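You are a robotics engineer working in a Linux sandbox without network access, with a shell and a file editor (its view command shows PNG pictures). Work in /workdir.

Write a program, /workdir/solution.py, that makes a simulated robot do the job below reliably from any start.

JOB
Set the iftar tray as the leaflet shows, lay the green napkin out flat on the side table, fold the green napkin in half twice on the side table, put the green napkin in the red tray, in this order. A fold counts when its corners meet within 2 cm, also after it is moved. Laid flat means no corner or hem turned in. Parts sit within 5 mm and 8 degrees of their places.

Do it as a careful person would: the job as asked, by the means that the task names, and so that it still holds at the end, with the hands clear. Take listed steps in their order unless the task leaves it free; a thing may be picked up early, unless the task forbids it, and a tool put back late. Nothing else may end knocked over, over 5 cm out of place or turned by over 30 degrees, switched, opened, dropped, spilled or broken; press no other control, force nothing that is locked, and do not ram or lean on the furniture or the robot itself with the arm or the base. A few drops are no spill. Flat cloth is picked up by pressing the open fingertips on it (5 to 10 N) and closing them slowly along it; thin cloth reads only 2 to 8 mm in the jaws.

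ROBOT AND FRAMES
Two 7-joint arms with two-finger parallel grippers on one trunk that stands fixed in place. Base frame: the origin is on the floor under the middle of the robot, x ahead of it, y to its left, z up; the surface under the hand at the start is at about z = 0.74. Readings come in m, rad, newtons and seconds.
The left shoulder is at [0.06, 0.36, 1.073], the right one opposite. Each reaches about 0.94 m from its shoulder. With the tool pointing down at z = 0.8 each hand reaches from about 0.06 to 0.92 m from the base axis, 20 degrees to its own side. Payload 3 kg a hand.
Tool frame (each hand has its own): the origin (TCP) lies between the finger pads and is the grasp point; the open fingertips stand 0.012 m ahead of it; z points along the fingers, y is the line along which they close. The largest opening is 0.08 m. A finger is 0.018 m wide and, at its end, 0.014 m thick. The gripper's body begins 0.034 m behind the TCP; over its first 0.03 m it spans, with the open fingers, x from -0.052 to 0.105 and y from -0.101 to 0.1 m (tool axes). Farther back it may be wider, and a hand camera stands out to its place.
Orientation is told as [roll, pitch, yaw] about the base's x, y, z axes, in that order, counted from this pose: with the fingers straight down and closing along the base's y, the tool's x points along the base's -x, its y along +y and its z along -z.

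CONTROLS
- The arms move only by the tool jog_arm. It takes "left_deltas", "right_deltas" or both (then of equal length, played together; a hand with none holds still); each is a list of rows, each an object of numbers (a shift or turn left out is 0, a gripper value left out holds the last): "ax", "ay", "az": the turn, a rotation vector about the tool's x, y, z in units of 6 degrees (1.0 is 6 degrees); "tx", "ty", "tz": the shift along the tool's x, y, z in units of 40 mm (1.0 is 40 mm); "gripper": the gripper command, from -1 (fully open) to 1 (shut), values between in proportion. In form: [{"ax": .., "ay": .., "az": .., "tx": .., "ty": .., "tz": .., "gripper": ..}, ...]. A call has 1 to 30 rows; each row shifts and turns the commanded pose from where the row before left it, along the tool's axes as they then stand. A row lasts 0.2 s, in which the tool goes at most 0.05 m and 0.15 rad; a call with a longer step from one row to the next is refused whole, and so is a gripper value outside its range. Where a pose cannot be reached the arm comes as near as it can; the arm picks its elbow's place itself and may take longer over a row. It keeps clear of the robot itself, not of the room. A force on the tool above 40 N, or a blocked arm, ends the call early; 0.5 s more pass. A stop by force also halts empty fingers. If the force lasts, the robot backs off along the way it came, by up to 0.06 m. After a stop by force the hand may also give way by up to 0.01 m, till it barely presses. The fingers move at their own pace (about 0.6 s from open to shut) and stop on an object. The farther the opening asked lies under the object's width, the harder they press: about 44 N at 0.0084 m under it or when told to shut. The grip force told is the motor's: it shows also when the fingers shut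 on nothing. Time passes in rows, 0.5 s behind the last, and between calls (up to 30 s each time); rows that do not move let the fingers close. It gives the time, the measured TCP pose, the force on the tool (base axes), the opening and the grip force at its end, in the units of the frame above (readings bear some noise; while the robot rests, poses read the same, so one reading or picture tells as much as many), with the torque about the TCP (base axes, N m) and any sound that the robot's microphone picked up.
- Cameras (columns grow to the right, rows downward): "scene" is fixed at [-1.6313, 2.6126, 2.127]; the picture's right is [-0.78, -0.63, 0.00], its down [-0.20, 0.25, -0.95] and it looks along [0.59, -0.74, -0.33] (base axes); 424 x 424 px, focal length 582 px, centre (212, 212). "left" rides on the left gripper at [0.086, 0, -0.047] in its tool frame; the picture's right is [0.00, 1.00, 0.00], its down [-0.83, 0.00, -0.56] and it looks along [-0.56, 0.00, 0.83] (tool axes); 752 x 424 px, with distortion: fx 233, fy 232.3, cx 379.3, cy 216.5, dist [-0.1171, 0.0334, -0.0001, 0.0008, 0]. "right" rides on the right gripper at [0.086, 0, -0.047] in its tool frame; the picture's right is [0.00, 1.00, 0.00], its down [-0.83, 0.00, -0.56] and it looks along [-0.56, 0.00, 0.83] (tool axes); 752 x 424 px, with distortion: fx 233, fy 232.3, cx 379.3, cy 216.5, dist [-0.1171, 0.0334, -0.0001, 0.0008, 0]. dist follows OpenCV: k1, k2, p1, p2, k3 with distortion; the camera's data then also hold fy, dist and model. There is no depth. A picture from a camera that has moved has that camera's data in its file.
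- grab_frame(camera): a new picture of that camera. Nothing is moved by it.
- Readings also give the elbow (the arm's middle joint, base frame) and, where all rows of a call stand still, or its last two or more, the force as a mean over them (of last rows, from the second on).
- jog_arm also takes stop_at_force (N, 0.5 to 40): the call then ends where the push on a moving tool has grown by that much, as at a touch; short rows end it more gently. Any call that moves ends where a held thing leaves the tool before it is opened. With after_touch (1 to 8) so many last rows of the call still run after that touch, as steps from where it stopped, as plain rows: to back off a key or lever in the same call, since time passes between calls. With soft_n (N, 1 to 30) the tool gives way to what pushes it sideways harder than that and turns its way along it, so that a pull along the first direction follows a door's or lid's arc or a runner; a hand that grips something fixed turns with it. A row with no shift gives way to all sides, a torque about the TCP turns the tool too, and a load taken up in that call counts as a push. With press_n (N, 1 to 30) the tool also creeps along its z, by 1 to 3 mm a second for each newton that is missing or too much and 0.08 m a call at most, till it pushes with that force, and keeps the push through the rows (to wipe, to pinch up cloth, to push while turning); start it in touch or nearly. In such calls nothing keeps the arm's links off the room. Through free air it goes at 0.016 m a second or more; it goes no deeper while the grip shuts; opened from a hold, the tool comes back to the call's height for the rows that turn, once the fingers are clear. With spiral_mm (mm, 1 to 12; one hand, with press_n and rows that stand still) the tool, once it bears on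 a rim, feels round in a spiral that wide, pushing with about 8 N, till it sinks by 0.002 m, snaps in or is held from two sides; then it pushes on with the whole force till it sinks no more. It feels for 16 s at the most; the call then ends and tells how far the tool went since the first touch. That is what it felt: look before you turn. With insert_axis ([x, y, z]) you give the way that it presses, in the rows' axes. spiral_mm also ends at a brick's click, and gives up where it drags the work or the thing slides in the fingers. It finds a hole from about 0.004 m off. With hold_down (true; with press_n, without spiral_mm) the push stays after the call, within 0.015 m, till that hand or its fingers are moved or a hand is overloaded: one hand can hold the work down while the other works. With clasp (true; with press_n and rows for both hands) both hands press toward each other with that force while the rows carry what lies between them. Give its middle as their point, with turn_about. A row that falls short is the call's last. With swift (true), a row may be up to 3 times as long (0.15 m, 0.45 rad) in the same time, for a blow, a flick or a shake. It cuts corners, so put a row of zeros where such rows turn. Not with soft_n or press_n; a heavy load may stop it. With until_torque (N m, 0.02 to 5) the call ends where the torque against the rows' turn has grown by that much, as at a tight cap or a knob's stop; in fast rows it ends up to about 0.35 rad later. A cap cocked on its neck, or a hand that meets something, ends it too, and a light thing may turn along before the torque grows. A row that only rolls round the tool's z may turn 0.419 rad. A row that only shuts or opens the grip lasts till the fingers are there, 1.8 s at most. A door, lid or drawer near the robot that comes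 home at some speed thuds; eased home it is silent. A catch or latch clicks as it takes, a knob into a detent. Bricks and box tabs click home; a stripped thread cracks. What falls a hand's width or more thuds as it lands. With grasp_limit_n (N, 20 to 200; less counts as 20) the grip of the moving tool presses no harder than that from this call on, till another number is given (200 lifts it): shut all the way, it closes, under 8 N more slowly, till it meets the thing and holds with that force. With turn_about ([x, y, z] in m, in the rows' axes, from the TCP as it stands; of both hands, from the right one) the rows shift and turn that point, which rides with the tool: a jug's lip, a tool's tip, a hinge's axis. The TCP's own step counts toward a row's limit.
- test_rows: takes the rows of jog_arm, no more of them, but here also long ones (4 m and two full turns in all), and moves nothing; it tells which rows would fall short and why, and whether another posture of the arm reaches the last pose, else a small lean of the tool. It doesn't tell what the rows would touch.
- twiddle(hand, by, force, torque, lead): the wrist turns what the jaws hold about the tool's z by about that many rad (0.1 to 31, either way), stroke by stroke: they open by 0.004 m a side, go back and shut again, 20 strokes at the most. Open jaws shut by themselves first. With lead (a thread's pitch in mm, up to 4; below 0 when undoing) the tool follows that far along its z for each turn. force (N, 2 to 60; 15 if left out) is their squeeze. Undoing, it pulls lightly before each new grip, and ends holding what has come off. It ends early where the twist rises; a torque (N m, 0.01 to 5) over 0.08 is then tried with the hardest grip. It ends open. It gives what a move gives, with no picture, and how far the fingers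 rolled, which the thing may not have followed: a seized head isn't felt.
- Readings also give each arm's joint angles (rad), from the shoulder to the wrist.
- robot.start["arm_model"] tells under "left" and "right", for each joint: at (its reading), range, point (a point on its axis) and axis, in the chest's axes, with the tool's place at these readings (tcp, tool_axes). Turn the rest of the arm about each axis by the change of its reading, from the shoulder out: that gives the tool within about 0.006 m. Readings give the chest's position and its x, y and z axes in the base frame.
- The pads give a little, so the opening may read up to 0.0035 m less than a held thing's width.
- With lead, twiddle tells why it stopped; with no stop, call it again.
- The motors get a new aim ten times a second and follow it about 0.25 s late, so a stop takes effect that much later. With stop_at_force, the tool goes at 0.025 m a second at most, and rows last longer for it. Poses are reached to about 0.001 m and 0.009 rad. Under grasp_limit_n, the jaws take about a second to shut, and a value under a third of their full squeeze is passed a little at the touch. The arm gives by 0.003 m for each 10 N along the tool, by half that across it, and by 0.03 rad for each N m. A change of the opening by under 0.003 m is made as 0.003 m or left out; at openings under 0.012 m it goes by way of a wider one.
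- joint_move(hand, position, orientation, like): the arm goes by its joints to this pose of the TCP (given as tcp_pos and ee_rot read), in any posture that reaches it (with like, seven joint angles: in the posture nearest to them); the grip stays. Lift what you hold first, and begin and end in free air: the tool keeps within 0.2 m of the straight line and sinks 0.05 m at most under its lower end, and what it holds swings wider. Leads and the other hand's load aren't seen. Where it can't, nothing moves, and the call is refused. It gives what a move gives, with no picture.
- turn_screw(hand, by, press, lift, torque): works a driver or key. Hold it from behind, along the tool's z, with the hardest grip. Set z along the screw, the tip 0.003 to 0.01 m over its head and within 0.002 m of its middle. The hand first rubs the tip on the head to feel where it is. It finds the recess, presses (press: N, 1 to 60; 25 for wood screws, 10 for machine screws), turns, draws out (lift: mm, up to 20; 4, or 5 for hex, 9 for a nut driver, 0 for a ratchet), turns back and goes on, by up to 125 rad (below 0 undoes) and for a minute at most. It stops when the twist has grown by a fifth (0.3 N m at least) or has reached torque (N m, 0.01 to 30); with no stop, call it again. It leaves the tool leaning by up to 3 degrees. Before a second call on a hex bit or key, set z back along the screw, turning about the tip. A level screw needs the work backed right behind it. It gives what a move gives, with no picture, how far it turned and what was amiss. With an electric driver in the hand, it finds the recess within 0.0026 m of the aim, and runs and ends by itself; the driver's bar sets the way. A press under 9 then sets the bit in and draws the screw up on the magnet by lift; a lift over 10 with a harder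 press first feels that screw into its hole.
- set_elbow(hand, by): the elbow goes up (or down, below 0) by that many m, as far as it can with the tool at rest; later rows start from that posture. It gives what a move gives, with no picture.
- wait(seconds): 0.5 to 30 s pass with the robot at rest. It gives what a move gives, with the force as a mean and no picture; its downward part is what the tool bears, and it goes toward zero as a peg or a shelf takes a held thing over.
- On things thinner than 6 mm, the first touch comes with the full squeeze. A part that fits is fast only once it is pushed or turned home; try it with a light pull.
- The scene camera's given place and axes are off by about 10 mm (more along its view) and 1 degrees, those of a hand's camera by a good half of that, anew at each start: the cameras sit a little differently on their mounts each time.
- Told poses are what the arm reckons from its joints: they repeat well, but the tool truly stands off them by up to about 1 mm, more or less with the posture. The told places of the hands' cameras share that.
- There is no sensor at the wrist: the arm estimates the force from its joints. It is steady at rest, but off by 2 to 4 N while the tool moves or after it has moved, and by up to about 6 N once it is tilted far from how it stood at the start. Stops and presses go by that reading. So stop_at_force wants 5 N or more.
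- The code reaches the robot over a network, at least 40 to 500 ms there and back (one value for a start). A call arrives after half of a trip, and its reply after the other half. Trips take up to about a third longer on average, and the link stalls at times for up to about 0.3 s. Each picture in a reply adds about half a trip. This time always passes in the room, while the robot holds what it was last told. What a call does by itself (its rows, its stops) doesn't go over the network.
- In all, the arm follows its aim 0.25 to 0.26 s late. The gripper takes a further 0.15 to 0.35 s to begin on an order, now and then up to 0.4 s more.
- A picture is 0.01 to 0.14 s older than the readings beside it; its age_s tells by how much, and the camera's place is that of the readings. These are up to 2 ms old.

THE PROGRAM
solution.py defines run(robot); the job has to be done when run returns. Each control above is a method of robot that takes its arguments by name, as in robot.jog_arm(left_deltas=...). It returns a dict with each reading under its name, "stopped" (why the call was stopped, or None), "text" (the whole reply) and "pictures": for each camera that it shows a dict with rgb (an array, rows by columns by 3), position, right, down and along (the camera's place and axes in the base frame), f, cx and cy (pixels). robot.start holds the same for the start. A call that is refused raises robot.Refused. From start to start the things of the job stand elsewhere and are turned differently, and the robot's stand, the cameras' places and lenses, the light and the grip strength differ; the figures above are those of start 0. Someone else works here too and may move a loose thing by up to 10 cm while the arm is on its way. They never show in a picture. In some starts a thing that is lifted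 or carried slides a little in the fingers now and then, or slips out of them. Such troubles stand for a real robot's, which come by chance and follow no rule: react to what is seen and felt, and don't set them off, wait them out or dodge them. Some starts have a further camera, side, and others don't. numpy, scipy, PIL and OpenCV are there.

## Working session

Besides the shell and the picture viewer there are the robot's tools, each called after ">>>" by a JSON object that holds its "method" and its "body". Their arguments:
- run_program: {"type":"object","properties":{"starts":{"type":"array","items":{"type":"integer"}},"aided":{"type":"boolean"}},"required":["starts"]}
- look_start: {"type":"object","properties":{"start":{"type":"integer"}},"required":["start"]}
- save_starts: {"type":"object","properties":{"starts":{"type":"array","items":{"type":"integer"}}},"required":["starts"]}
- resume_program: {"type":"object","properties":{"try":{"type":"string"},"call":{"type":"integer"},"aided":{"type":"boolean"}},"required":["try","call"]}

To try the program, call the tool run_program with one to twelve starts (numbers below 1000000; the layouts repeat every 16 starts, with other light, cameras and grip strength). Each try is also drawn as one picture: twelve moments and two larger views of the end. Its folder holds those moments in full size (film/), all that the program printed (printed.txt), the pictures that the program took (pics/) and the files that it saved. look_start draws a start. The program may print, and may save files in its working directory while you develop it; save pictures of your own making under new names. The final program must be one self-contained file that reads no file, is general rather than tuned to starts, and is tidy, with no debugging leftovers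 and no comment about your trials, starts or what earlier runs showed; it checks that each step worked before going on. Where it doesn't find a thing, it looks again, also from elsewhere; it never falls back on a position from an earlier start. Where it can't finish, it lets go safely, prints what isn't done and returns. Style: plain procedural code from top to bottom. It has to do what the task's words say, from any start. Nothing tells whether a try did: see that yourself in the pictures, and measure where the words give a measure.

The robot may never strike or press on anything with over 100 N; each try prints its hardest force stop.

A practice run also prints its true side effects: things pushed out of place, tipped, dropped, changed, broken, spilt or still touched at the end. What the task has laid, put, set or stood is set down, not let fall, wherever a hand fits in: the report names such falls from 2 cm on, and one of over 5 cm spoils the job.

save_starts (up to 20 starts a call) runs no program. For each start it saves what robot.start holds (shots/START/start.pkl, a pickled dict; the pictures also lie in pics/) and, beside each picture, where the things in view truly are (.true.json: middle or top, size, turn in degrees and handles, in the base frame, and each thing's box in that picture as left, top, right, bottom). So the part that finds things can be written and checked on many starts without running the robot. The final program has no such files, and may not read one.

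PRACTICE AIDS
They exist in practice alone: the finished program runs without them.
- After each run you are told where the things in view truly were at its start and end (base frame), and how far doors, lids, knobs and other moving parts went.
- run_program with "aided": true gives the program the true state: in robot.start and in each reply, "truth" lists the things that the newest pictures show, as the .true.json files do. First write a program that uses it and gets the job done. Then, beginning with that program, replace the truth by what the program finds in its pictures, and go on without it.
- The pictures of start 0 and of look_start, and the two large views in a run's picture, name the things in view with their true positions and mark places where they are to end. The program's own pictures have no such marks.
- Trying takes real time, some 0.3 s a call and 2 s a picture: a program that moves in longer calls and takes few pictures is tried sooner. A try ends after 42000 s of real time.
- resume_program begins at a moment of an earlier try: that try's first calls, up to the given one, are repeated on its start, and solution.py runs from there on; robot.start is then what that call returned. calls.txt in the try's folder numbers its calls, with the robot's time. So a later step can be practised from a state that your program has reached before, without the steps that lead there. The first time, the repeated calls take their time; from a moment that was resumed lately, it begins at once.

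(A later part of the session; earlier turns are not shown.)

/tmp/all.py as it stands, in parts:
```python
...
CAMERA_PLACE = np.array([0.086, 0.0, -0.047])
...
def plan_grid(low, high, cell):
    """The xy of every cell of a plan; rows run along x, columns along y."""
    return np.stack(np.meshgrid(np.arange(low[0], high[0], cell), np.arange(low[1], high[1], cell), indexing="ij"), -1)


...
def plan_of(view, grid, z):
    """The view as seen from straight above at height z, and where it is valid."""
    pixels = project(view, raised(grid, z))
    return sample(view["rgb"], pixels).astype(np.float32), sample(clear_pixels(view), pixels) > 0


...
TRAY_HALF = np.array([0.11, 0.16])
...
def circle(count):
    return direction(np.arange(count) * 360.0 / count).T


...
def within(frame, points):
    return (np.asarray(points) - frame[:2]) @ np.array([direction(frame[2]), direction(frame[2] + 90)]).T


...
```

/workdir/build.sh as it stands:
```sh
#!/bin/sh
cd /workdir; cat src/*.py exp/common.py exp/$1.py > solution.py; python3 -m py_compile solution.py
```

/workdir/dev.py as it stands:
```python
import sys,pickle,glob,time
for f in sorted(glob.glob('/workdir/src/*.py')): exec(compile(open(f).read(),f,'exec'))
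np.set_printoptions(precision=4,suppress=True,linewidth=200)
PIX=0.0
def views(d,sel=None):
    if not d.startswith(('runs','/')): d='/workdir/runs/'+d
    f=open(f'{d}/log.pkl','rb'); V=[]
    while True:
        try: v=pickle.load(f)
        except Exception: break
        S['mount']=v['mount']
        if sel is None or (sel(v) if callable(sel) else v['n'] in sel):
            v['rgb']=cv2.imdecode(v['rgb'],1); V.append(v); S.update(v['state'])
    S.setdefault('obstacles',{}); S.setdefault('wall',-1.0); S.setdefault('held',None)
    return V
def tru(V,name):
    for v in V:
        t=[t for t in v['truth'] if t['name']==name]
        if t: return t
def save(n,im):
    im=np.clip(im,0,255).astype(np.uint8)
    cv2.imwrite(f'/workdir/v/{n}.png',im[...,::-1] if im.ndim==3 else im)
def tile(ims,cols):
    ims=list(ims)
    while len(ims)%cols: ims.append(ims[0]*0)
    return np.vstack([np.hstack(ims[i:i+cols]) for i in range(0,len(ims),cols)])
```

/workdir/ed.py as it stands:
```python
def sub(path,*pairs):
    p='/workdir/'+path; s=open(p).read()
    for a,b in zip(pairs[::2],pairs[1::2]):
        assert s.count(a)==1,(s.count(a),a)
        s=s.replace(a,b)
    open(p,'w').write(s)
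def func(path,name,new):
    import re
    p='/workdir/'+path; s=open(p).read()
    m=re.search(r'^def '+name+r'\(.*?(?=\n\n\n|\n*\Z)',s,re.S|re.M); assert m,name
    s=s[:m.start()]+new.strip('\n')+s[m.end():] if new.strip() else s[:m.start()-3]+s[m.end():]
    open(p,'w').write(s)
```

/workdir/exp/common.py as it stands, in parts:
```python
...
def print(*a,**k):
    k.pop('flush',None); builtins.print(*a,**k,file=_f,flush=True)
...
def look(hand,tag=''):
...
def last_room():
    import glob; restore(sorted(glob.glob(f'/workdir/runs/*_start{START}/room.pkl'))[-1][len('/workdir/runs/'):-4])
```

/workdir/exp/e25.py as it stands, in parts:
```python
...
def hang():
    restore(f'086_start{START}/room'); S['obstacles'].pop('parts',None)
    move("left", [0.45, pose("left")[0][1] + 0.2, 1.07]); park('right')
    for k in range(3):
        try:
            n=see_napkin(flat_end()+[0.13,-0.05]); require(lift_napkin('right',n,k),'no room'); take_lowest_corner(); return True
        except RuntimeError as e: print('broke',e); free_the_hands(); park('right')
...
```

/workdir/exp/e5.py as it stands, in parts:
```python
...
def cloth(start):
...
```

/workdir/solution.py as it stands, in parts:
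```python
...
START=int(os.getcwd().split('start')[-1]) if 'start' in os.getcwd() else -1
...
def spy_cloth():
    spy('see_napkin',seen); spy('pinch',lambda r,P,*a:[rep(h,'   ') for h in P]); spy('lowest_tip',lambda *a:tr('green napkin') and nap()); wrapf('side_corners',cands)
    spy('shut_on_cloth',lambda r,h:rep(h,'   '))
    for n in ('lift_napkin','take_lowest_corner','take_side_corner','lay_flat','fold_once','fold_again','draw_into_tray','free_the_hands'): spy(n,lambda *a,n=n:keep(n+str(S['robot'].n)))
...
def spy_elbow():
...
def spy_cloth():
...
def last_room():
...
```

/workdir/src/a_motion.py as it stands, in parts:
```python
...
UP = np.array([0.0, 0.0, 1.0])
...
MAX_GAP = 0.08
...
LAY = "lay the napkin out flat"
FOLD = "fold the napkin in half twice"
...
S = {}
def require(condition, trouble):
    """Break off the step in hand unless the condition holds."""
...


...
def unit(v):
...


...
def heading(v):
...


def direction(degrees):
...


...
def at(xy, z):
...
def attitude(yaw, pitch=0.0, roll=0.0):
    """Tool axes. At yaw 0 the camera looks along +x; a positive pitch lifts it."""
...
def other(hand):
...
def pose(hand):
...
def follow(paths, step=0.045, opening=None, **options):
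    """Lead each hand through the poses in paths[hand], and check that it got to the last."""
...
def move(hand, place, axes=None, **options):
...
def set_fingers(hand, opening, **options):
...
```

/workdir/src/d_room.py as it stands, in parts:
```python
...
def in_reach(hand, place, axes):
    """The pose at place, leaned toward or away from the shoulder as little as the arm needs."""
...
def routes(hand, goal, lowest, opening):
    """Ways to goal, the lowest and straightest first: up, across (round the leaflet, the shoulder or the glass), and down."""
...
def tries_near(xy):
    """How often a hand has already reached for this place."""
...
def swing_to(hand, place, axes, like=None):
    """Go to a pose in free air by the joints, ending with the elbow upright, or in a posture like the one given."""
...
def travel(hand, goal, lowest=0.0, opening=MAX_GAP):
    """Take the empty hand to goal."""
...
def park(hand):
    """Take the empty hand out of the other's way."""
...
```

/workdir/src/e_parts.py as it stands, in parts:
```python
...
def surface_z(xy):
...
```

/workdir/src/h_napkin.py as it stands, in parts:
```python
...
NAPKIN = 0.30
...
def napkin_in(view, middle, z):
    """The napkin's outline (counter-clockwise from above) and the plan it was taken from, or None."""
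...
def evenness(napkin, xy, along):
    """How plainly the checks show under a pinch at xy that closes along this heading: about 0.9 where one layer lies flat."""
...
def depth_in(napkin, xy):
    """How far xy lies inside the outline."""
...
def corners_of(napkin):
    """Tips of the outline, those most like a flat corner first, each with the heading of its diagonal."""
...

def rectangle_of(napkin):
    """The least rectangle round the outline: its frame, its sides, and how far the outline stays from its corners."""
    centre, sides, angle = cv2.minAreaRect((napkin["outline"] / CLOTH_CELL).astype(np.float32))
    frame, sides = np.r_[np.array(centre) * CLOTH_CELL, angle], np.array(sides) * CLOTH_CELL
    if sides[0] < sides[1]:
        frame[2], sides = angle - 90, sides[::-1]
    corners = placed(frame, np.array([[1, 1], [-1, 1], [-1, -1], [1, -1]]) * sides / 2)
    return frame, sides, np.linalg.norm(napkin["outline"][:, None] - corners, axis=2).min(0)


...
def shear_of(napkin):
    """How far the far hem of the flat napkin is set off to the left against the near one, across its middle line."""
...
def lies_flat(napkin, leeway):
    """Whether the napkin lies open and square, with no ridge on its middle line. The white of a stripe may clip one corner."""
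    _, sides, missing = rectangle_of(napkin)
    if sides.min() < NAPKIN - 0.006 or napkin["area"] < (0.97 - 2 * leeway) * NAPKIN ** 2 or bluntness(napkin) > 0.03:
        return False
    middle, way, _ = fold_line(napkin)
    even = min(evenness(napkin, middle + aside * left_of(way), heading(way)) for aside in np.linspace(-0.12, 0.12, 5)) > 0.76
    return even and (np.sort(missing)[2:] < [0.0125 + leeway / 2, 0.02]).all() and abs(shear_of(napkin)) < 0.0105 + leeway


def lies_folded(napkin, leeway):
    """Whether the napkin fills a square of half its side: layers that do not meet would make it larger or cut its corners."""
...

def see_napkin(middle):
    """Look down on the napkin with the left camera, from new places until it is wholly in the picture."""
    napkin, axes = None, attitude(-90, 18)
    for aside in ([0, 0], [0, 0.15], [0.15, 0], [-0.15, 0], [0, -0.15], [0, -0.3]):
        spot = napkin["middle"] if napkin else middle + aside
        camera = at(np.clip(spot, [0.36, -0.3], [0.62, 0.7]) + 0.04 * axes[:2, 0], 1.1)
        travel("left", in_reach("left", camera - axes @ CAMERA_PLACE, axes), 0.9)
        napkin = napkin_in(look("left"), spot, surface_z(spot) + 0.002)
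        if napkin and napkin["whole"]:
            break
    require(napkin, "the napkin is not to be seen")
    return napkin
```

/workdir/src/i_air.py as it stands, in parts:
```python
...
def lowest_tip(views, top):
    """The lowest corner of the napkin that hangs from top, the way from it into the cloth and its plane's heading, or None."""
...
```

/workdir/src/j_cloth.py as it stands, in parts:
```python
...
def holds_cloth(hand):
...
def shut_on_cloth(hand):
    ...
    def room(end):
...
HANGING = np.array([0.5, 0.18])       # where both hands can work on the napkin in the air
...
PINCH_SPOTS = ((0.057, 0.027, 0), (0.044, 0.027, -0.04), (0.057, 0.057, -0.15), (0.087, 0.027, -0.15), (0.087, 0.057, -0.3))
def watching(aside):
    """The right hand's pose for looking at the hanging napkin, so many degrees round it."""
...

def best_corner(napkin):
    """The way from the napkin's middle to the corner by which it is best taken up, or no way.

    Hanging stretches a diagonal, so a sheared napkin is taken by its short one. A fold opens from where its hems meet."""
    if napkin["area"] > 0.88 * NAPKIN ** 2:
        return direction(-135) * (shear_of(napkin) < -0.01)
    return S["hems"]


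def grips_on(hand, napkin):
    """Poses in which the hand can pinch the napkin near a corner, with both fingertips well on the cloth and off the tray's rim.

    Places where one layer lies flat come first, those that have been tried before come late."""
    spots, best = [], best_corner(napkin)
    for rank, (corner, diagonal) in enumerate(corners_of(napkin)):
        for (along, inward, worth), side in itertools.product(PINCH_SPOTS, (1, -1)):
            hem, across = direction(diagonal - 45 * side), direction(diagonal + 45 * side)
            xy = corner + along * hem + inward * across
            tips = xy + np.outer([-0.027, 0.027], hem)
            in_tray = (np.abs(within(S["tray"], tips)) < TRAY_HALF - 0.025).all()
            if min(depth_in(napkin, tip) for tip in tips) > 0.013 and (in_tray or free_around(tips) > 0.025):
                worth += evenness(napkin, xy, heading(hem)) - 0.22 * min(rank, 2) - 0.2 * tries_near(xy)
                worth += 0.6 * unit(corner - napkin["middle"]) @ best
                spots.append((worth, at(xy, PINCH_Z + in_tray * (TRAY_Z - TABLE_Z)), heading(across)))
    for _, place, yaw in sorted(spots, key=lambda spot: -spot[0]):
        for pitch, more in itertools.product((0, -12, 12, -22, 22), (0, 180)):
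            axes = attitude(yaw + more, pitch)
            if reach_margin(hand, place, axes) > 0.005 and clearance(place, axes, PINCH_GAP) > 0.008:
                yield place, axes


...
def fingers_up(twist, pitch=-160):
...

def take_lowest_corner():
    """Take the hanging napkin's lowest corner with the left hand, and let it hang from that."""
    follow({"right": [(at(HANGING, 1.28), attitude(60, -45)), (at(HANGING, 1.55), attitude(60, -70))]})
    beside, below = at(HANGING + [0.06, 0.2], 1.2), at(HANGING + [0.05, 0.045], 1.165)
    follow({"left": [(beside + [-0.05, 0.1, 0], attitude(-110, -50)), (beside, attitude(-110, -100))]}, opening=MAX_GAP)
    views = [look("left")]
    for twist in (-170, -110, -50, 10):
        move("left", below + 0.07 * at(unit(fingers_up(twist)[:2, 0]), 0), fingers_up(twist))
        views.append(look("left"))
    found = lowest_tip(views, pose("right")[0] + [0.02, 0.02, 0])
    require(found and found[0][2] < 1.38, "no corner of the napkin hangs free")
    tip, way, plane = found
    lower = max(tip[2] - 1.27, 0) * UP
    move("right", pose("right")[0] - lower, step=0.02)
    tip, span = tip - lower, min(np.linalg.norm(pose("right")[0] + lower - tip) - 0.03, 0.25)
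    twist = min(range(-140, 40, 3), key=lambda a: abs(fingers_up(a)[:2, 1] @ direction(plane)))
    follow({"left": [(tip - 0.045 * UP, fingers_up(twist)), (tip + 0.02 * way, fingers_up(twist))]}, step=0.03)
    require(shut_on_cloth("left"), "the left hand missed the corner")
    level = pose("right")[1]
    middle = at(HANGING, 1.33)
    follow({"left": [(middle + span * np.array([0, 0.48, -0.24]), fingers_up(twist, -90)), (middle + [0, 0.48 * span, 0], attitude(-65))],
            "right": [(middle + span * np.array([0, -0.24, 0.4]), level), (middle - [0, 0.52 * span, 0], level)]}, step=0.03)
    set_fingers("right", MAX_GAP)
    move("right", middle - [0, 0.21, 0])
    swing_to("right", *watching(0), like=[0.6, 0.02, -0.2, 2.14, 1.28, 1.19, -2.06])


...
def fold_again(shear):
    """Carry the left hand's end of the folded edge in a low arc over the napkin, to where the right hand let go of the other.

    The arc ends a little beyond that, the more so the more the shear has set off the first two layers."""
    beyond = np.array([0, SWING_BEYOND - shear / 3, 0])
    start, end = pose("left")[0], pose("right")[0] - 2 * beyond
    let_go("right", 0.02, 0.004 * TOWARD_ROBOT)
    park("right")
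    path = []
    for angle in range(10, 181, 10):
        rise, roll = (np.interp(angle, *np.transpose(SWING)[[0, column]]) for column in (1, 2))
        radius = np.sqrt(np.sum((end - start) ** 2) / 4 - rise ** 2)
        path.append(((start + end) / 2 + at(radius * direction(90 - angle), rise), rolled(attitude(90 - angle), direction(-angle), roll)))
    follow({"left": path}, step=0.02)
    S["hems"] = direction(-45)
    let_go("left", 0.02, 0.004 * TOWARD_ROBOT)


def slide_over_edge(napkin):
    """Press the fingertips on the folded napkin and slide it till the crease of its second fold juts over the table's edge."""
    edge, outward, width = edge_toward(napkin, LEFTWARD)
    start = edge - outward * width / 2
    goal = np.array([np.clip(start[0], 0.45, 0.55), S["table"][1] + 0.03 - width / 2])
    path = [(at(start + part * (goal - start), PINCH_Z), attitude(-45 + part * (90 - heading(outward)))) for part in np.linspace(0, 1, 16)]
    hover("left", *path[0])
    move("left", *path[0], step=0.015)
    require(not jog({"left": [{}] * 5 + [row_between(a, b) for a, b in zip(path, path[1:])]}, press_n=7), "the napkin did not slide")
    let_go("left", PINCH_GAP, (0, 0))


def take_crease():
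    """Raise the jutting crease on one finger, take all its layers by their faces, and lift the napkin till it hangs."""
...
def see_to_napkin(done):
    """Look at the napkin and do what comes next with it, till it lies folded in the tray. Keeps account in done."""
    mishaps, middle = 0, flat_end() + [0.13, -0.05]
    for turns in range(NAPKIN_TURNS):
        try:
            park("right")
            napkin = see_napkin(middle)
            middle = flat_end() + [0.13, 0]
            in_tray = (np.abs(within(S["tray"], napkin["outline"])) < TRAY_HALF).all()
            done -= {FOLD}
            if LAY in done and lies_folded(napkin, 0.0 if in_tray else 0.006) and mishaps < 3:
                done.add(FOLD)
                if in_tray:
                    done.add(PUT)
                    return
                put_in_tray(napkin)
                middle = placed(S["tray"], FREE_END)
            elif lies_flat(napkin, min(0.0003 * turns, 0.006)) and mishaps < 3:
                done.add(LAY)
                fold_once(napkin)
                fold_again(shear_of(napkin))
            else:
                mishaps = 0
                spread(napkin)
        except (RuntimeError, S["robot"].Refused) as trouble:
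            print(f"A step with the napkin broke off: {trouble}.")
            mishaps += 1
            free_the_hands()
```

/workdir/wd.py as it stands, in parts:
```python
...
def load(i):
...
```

View /workdir/v/a.png

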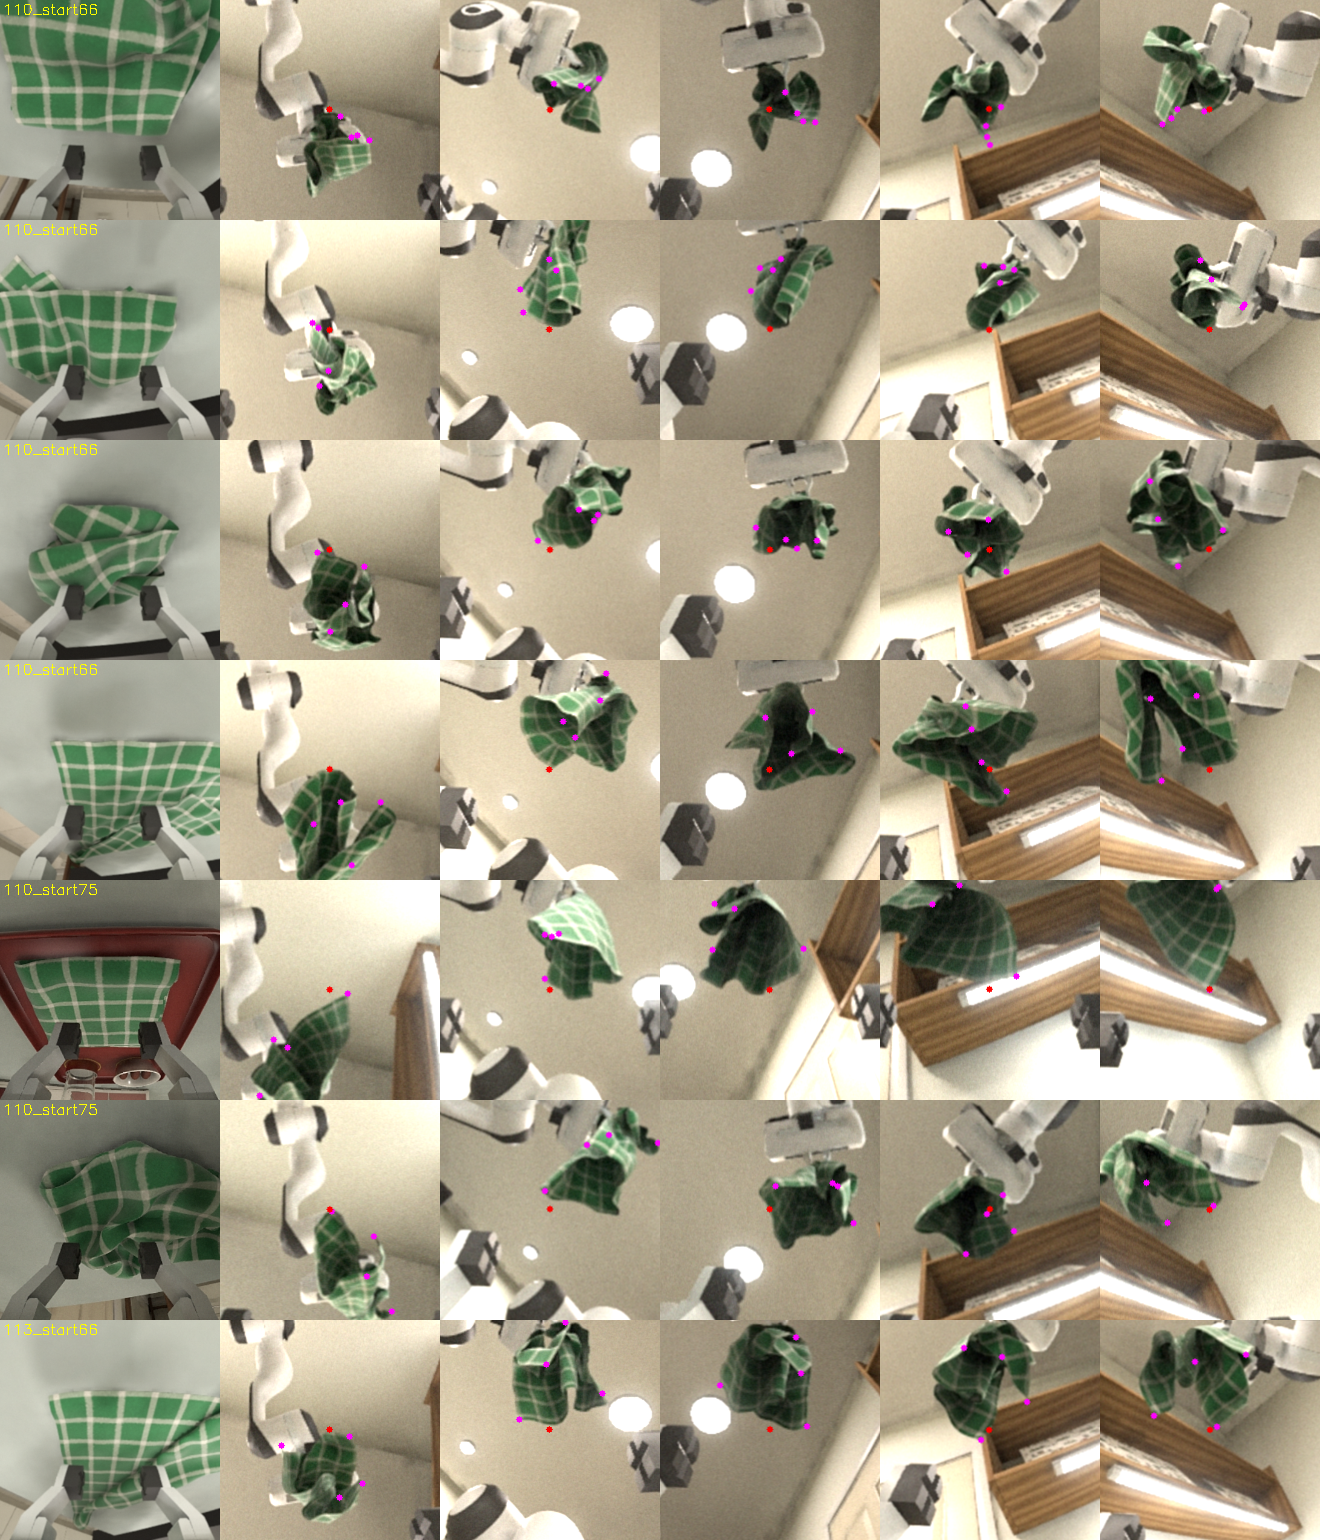

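```bash
cd /workdir && cat > t58.py <<'EOF'
exec(open('dev.py').read())
def neat(n,corner,diag):
    return min(evenness(n,corner+0.05*direction(diag-45*s)+0.02*direction(diag+45*s),diag-45*s) for s in (1,-1))
R=[]
for d in sum([sorted(glob.glob(f'runs/{r}_start*')) for r in sys.argv[1:]],[]):
    seq=[]; f=open(d+'/log.pkl','rb'); last=''
    while True:
        try: v=pickle.load(f)
        except Exception: break
        t=[t for t in (v['truth'] or []) if t['name']=='green napkin']
        if not t: continue
        C=np.array(t[0]['own_corners']); tag=v['tag']
        if 'turn_and_watch' in tag and 'turn_and_watch' not in last: seq.append(('A',np.linalg.norm(C-v['poses']['left'][0],axis=1).argmin()))
        elif tag.endswith('see_napkin'): seq.append(('L',v,t[0]))
        last=tag
    for a,b,c in zip(seq,seq[1:],seq[2:]):
        if a[0]=='L' and b[0]=='A' and c[0]=='L' and a[2]['lies_open']>.55:
            v=a[1]; v['rgb']=cv2.imdecode(v['rgb'],1); S['mount']=v['mount']; S.update(v['state'])
            n=napkin_in(v,np.array(a[2]['centre'][:2]),.742); C=np.array(a[2]['own_corners'])[:,:2]; cs=corners_of(n); q=[]
            for p in C:
                k=min(cs,key=lambda c:np.linalg.norm(c[0]-p)); q.append(neat(n,*k) if np.linalg.norm(k[0]-p)<.06 else 0)
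            pos=lambda p:('F' if p[0]>n['middle'][0] else 'N')+('L' if p[1]>n['middle'][1] else 'R')
            R.append((q[b[1]],f"{d[5:]} #{v['n']} {a[2]['lies_open']} A{b[1]} {pos(C[b[1]])} neat {q[b[1]]:.2f} -> {c[2]['lies_open']}   all "+' '.join(f'{pos(p)}{x:.2f}' for p,x in zip(C,q))))
for r in sorted(R): print(r[1])
EOF
python3 t58.py 090 093 094 109 110 113
```

```text
093_start59 #135 0.57 A2 FL neat 0.00 -> 0.95   all NR0.59 NL0.21 FL0.00 FR0.64
109_start51 #88 0.79 A0 FL neat 0.00 -> 0.58   all FL0.00 NL0.44 NR0.88 FR0.88
093_start57 #124 0.74 A1 NL neat 0.12 -> 0.34   all NR0.85 NL0.12 FL0.82 FR0.85
109_start51 #199 0.71 A0 NL neat 0.29 -> 0.78   all NL0.29 NR0.49 FR0.86 FL0.86
113_start84 #206 0.74 A1 NL neat 0.31 -> 0.95   all FL0.36 NL0.31 NR0.89 FR0.87
110_start71 #177 0.93 A0 NL neat 0.33 -> 0.28   all NL0.33 NR0.83 FR0.89 FL0.88
113_start66 #141 0.85 A0 NL neat 0.34 -> 0.45   all NL0.34 FL0.84 FR0.86 NR0.87
093_start54 #106 0.67 A0 NL neat 0.34 -> 0.75   all NL0.34 FL0.52 FR0.77 NR0.91
109_start51 #125 0.58 A0 NL neat 0.38 -> 0.65   all NL0.38 NR0.36 FR0.88 NL0.00
109_start51 #162 0.65 A0 NL neat 0.39 -> 0.71   all NL0.39 NR0.46 FR0.88 NL0.37
094_start59 #23 0.91 A0 NL neat 0.39 -> 0.28   all NL0.39 FL0.86 FR0.84 NR0.85
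110_start74 #84 0.7 A1 NL neat 0.40 -> 0.86   all NR0.61 NL0.40 FL0.00 FR0.87
113_start71 #223 0.83 A0 NL neat 0.41 -> 0.88   all NL0.41 FL0.89 FR0.88 NR0.80
093_start57 #72 0.84 A0 NL neat 0.43 -> 0.28   all NL0.43 NR0.30 FR0.85 FL0.85
113_start84 #70 0.71 A1 NL neat 0.46 -> 0.3   all NR0.62 NL0.46 FL0.66 FR0.90
110_start74 #106 0.86 A1 NL neat 0.46 -> 0.99   all NR0.64 NL0.46 FL0.85 FR0.83
093_start54 #143 0.75 A0 NL neat 0.50 -> 0.5   all NL0.50 FL0.87 FR0.88 NR0.00
110_start75 #79 0.88 A0 NL neat 0.51 -> 0.98   all NL0.51 NR0.89 FR0.84 FL0.87
113_start71 #201 0.94 A0 FR neat 0.51 -> 0.83   all FR0.51 FL0.89 NL0.86 NR0.89
090_start51 #24 0.56 A3 FL neat 0.53 -> 0.81   all NL0.85 NR0.71 NR0.00 FL0.53
110_start75 #123 0.95 A0 NL neat 0.53 -> 0.93   all NL0.53 FL0.88 FR0.88 NR0.90
093_start55 #81 0.94 A0 NL neat 0.58 -> 0.99   all NL0.58 NR0.89 FR0.87 FL0.85
110_start71 #236 0.6 A3 NR neat 0.58 -> 0.44   all NL0.81 NL0.81 FR0.89 NR0.58
113_start71 #245 0.88 A0 NL neat 0.60 -> 0.86   all NL0.60 NR0.91 FR0.88 FL0.88
090_start54 #26 0.88 A0 NL neat 0.63 -> 0.99   all NL0.63 NR0.89 FR0.88 FL0.87
110_start71 #280 0.9 A3 NL neat 0.65 -> 0.55   all NR0.80 FR0.89 FL0.88 NL0.65
110_start71 #133 0.92 A0 NL neat 0.66 -> 0.98   all NL0.66 FL0.89 FR0.90 NR0.60
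110_start75 #182 0.98 A0 NL neat 0.76 -> 0.95   all NL0.76 FL0.88 FR0.89 NR0.89
110_start75 #145 0.93 A0 NL neat 0.77 -> 0.98   all NL0.77 FL0.86 FR0.88 NR0.88
110_start75 #204 0.95 A0 NL neat 0.79 -> 0.98   all NL0.79 FL0.88 FR0.88 NR0.88
110_start66 #161 0.96 A0 NL neat 0.79 -> 0.6   all NL0.79 FL0.84 FR0.84 NR0.88
110_start71 #155 0.98 A0 NL neat 0.79 -> 0.93   all NL0.79 FL0.89 FR0.86 NR0.88
110_start64 #95 0.76 A0 FL neat 0.81 -> 0.97   all FL0.81 NL0.60 NR0.85 FR0.86
110_start71 #96 0.98 A0 NL neat 0.84 -> 0.92   all NL0.84 NR0.91 FR0.90 FL0.88
090_start60 #26 0.98 A0 NL neat 0.84 -> 0.42   all NL0.84 FL0.87 FR0.86 NR0.88
110_start75 #101 0.98 A0 NL neat 0.84 -> 0.95   all NL0.84 FL0.87 FR0.87 NR0.90
113_start84 #184 0.9 A1 FL neat 0.85 -> 0.74   all FR0.89 FL0.85 NL0.65 NR0.90
113_start77 #79 0.98 A3 FL neat 0.85 -> 0.98   all NL0.85 NR0.86 FR0.86 FL0.85
094_start59 #82 0.91 A0 FR neat 0.85 -> 0.95   all FR0.85 FL0.86 NL0.84 NR0.57
113_start78 #85 0.99 A1 FL neat 0.86 -> 0.99   all NL0.79 FL0.86 FR0.85 NR0.86
110_start69 #67 0.96 A0 FL neat 0.86 -> 0.99   all FL0.86 NL0.83 NR0.82 FR0.85
110_start71 #74 0.99 A0 NL neat 0.86 -> 0.98   all NL0.86 FL0.89 FR0.89 NR0.89
110_start66 #227 0.97 A0 FR neat 0.86 -> 0.92   all FR0.86 NR0.88 NL0.78 FL0.86
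094_start63 #59 0.83 A0 FL neat 0.86 -> 0.99   all FL0.86 FR0.82 NR0.76 NL0.77
113_start66 #199 0.92 A1 FL neat 0.86 -> 0.97   all FR0.87 FL0.86 NL0.67 NR0.87
113_start71 #96 0.82 A0 FL neat 0.86 -> 0.31   all FL0.86 NL0.34 NR0.87 FR0.86
090_start48 #25 0.99 A0 FL neat 0.86 -> 0.99   all FL0.86 NL0.82 NR0.87 FR0.88
090_start58 #25 1.0 A0 FL neat 0.87 -> 0.98   all FL0.87 NL0.83 NR0.87 FR0.87
090_start50 #25 1.0 A0 FL neat 0.87 -> 0.98   all FL0.87 NL0.87 NR0.89 FR0.90
093_start54 #84 0.94 A0 NL neat 0.87 -> 0.67   all NL0.87 FL0.89 FR0.83 NR0.90
113_start55 #89 0.98 A1 FL neat 0.88 -> 0.99   all NL0.82 FL0.88 FR0.87 NR0.87
113_start71 #74 0.94 A1 FL neat 0.88 -> 0.82   all NL0.76 FL0.88 FR0.87 NR0.91
113_start84 #125 0.96 A2 FL neat 0.88 -> 0.33   all NR0.89 NL0.82 FL0.88 FR0.89
113_start66 #119 0.93 A0 NR neat 0.88 -> 0.85   all NR0.88 NL0.78 FL0.85 FR0.86
113_start75 #73 0.97 A1 FL neat 0.88 -> 0.99   all NL0.80 FL0.88 FR0.87 NR0.89
110_start70 #69 0.97 A3 FR neat 0.90 -> 1.0   all NR0.89 NL0.82 FL0.88 FR0.90
```

```bash
cd /workdir
cat > p2.py <<'EOF'
from ed import *
sub('src/h_napkin.py','''def rectangle_of(napkin):''','''def hems_at(diagonal):
    """For both hems of a corner with this diagonal: the way along the hem, and the way from it into the cloth."""
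    return [(direction(diagonal - 45 * side), direction(diagonal + 45 * side)) for side in (1, -1)]


def neatness(napkin, corner, diagonal):
    """How plainly one flat layer shows along both hems up to a corner: about 0.85 at best."""
    return min(evenness(napkin, corner + 0.05 * hem + 0.02 * across, heading(hem)) - 8 * abs(depth_in(napkin, corner + 0.045 * hem))
               for hem, across in hems_at(diagonal))


def rectangle_of(napkin):''',
'''(np.sort(missing)[2:] < [0.0125 + leeway / 2, 0.02]).all() and abs(shear_of(napkin)) < 0.0105 + leeway''',
'''(np.sort(missing)[2:] < [0.0125 + leeway / 4, 0.02]).all() and abs(shear_of(napkin)) < 0.0105 + leeway / 3''')
func('src/h_napkin.py','see_napkin','''def see_napkin(middle):
    """Look down on the napkin, from new places until it is wholly in the picture."""
    napkin = None
    for aside in ([0, 0], [0, 0.15], [0.15, 0], [-0.15, 0], [0, -0.15], [0, -0.3]):
        spot = napkin["middle"] if napkin else middle + aside
        hand, axes = ("left", attitude(-90, 18)) if spot[1] > -0.12 else ("right", attitude(90, 18))
        camera = at(np.clip(spot, [0.36, S["wall"] + 0.3], [0.62, 0.7]) + 0.04 * axes[:2, 0], 1.1)
        park(other(hand))
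        travel(hand, in_reach(hand, camera - axes @ CAMERA_PLACE, axes), 0.9)
        napkin = napkin_in(look(hand), spot, surface_z(spot) + 0.002)
        if napkin and napkin["whole"]:
            break
    require(napkin, "the napkin is not to be seen")
    return napkin
''')
func('src/j_cloth.py','best_corner','''def rated_corners(napkin):
    """The napkin's corners with their diagonals, and how good it is to take it up there.

    An open napkin is taken up opposite a neat corner, by the diagonal that it has not just hung from, as hanging stretches that.
    A heap is taken by its plainest corner, a fold where its hems meet."""
    corners = corners_of(napkin)
    for rank, (corner, diagonal) in enumerate(corners):
        way = unit(corner - napkin["middle"])
        if napkin["area"] > 0.55 * NAPKIN ** 2:
            opposite = max(corners, key=lambda far: np.linalg.norm(far[0] - corner))
            yield corner, diagonal, 2 * neatness(napkin, *opposite) + 0.3 * abs(way @ direction(135 + 90))
        else:
            yield corner, diagonal, 0.6 * way @ S["hems"] - 0.22 * min(rank, 2)
'''.replace('135 + 90','45'))
sub('src/j_cloth.py','''    spots, best = [], best_corner(napkin)
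    for rank, (corner, diagonal) in enumerate(corners_of(napkin)):
        for (along, inward, worth), side in itertools.product(PINCH_SPOTS, (1, -1)):
            hem, across = direction(diagonal - 45 * side), direction(diagonal + 45 * side)
''','''    spots = []
    for corner, diagonal, rating in rated_corners(napkin):
        for (along, inward, worth), (hem, across) in itertools.product(PINCH_SPOTS, hems_at(diagonal)):
''','''                worth += evenness(napkin, xy, heading(hem)) - 0.22 * min(rank, 2) - 0.2 * tries_near(xy)
                worth += 0.6 * unit(corner - napkin["middle"]) @ best
''','''                worth += rating + evenness(napkin, xy, heading(hem)) - 0.2 * tries_near(xy)
''','''            park("right")
            napkin = see_napkin(middle)
''','''            napkin = see_napkin(middle)
''','''            done -= {FOLD}
            if LAY in done and lies_folded(napkin, 0.0 if in_tray else 0.006) and mishaps < 3:
''','''            on_table = (np.abs(within(S["tray"], napkin["middle"])) > TRAY_HALF + 0.05).any()
            done -= {FOLD}
            if LAY in done and (in_tray and lies_folded(napkin, 0.0) or on_table and lies_folded(napkin, 0.006) and mishaps < 3):
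''','''min(0.0003 * turns, 0.006)''','''np.clip(0.002 * (turns - 2), 0, 0.012)''')
func('src/j_cloth.py','take_lowest_corner','''def see_lowest_corner():
    """Look from beside and from below at the napkin that hangs from the right hand. Gives its lowest tip."""
    move("left", at(HANGING + [0.06, 0.2], 1.2), attitude(-110, -100))
    views = [look("left")]
    for twist in (-170, -110, -50, 10):
        move("left", at(HANGING + [0.05, 0.045] + 0.07 * unit(fingers_up(twist)[:2, 0]), 1.165), fingers_up(twist))
        views.append(look("left"))
    found = lowest_tip(views, pose("right")[0] + [0.02, 0.02, 0])
    require(found and pose("right")[0][2] - found[0][2] > 0.17, "no corner of the napkin hangs free")
    return found


def take_lowest_corner():
    """Take the hanging napkin's lowest corner with the left hand, and let it hang from that."""
    follow({"right": [(at(HANGING, 1.28), attitude(60, -45)), (at(HANGING, 1.55), attitude(60, -70))]})
    move("left", at(HANGING + [0.01, 0.3], 1.2), attitude(-110, -50), opening=MAX_GAP)
    tip, way, plane = see_lowest_corner()
    if tip[2] > 1.225:
        move("right", pose("right")[0] - (tip[2] - 1.195) * UP, step=0.02)
        tip, way, plane = see_lowest_corner()
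    twist = min(range(-140, 40, 3), key=lambda a: abs(fingers_up(a)[:2, 1] @ direction(plane)))
    for depth in (0.02, 0.04):
        follow({"left": [(tip - 0.045 * UP, fingers_up(twist)), (tip + depth * way, fingers_up(twist))]}, step=0.03, opening=MAX_GAP)
        if shut_on_cloth("left"):
            break
    require(holds_cloth("left"), "the left hand missed the corner")
    (top, level), middle = pose("right"), at(HANGING, 1.33)
    span = min(np.linalg.norm(top - tip) - 0.03, 0.25)
    follow({"left": [(middle + span * np.array([0, 0.48, -0.24]), fingers_up(twist, -90)), (middle + [0, 0.48 * span, 0], attitude(-65))],
            "right": [(middle + span * np.array([0, -0.24, 0.4]), level), (middle - [0, 0.52 * span, 0], level)]}, step=0.03)
    set_fingers("right", MAX_GAP)
    move("right", middle - [0, 0.21, 0])
    swing_to("right", *watching(0), like=[0.6, 0.02, -0.2, 2.14, 1.28, 1.19, -2.06])
''')
EOF
python3 p2.py; grep -h "^lowest_tip" runs/11[03]_start*/log.txt | sed -E 's/.*-> \(array\(\[[^,]*,[^,]*, *([0-9.]+).*/\1/' | cut -c1-4 | sort | uniq -c | tr '\n' ' '
cat > t59.py <<'EOF'
exec(open('dev.py').read())
ims=[]
for d in sum([sorted(glob.glob(f'runs/{r}*')) for r in sys.argv[1:]],[]):
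    S.update(pickle.load(open(d+'/room.pkl','rb')))
    for v in views(d,lambda v:v['tag'].endswith('see_napkin')):
        t=[t for t in v['truth'] if t['name']=='green napkin']
        if not t or not .55<t[0]['lies_open']<.975: continue
        S['mount']=v['mount']; c=np.array(t[0]['centre'][:2]); n=napkin_in(v,c,.742); S['tried']=[]; S['hems']=np.zeros(2)
        g=plan_grid(c-.22,c+.22,.002); rgb,_=plan_of(v,g,.742); im=np.ascontiguousarray(np.clip(rgb,0,255).astype(np.uint8)[::-1,::-1])
        P=lambda p:tuple(int(a) for a in (219-(p[:2]-g[0,0])/.002)[::-1])
        for k in corners_of(n): cv2.putText(im,f'{neatness(n,*k):.2f}',np.clip(P(k[0]),20,190),0,.4,(0,0,255),1)
        p=next(grips_on('right',n),None)
        if p: cv2.circle(im,P(p[0]),6,(255,0,0),-1)
        ims.append(im[:220,:220])
save('a',tile(ims[:42],7))
EOF
python3 t59.py 113 110 109
```

```text
      1 1.15       2 1.17       3 1.18       5 1.19       3 1.20       8 1.21      11 1.22      12 1.23      14 1.24       4 1.25       4 1.26       3 1.27       2 1.28       3 1.29       2 1.30       1 1.31       2 1.32       1 1.36       1 1.37 
```

View /workdir/v/a.png

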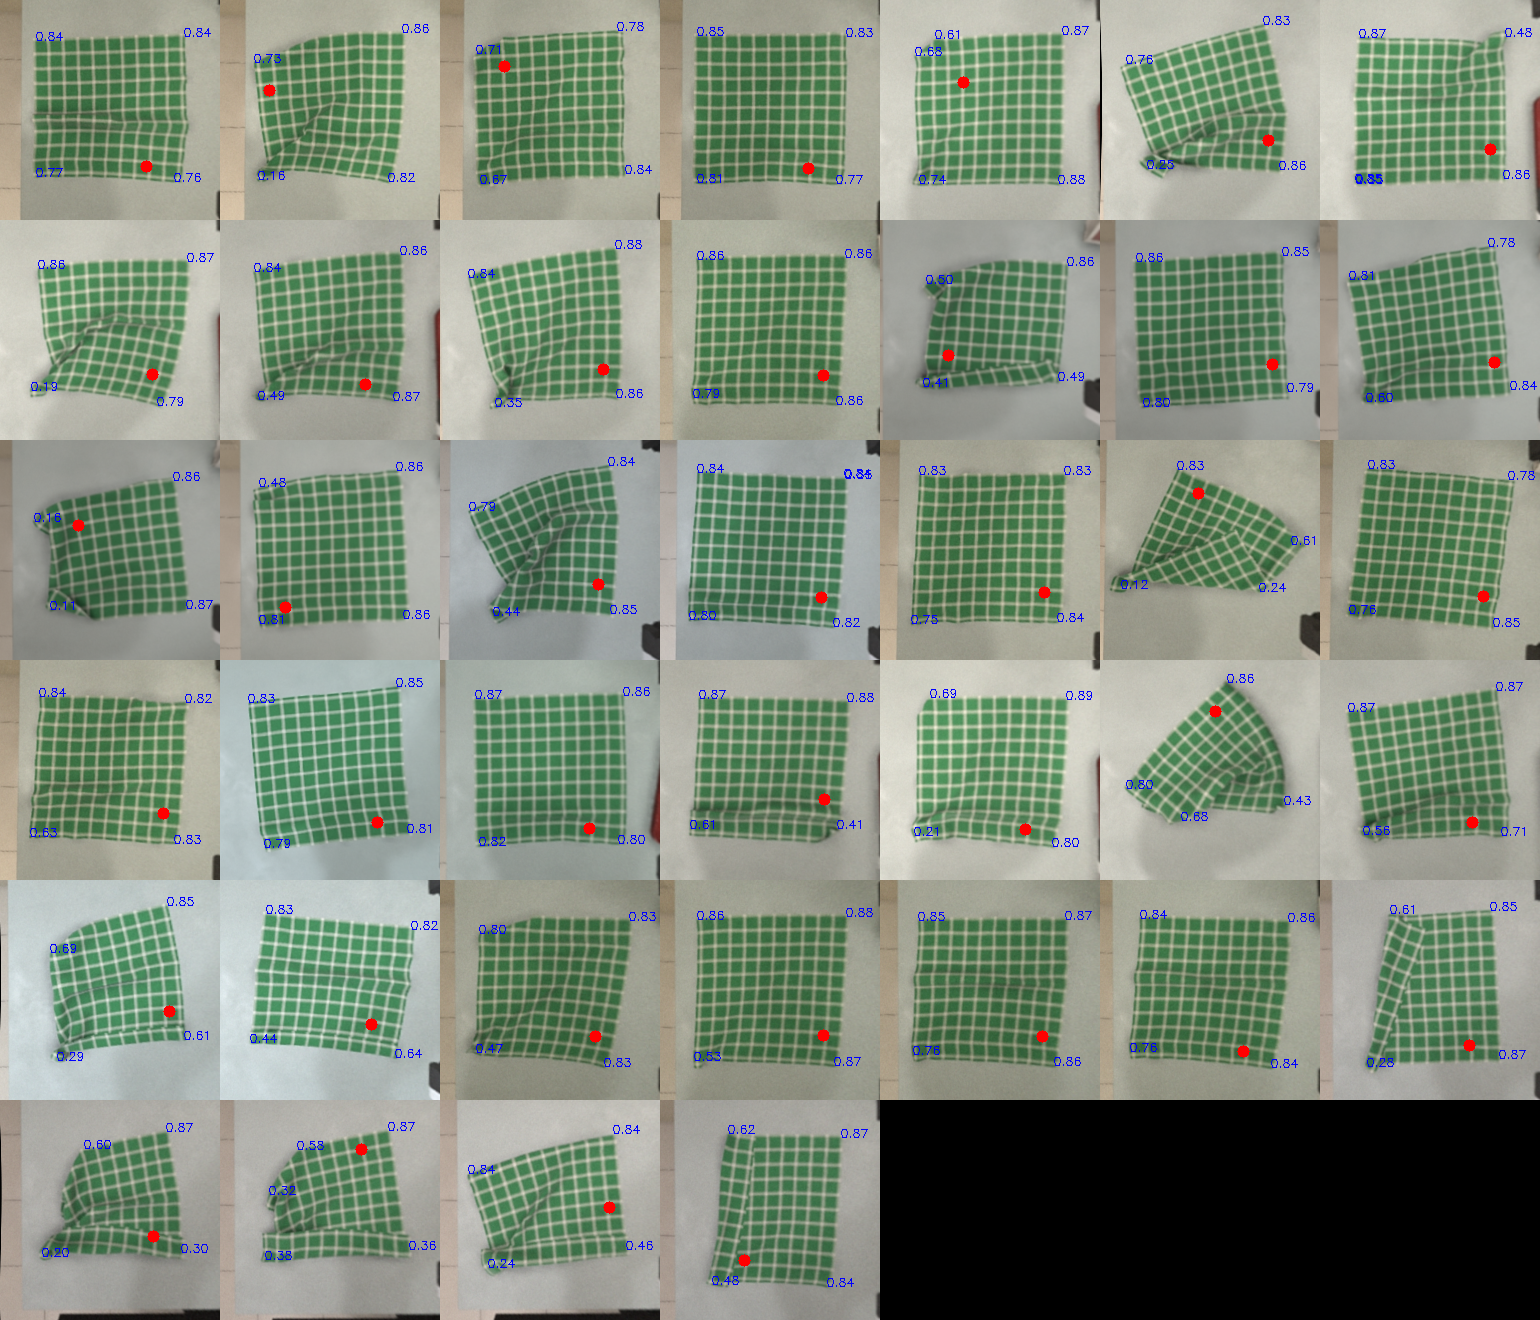

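```bash
cd /workdir && python3 - <<'EOF'
from ed import *
sub('src/j_cloth.py','2 * neatness(napkin, *opposite)','4 * max(neatness(napkin, *opposite), 0.5)','if tip[2] > 1.225:','if tip[2] > 1.245:','(tip[2] - 1.195)','(tip[2] - 1.205)',
'''    slide_over_edge(napkin)
    take_crease()''','''    slide_over_edge(napkin)
    take_crease()''')
EOF
cat > exp/e33.py <<'EOF'
def main(robot):
    global spread,free_the_hands,lies_folded
    spy_elbow(); spy_cloth(); s0=spread; f0=free_the_hands; l0=lies_folded; count={'s':0,'f':0,'r':0}
    def limit(k,n):
        count[k]+=1
        if count[k]>n: raise Enough
    def spread(*a): limit('s',7); s0(*a)
    def free_the_hands(): limit('f',6); f0()
    def lies_folded(n,leeway):
        r=l0(n,leeway)
        if r and traceback.extract_stack()[-2].name=='see_to_napkin' and not count['r'] and (leeway>0)==(START%3>0):
            count['r']=1; print('REJECTED'); return False
        return r
    last_room(); S['obstacles'].pop('parts',None); S['hems']=np.zeros(2); S['tried']=[]
    move("left", [0.45, pose("left")[0][1] + 0.2, 1.07])
    done=set(); see_to_napkin(done); print('DONE',done)
EOF
./build.sh e33 && python3 -c "import ast;ast.parse(open('solution.py').read())"
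```

```text
(no output)
```

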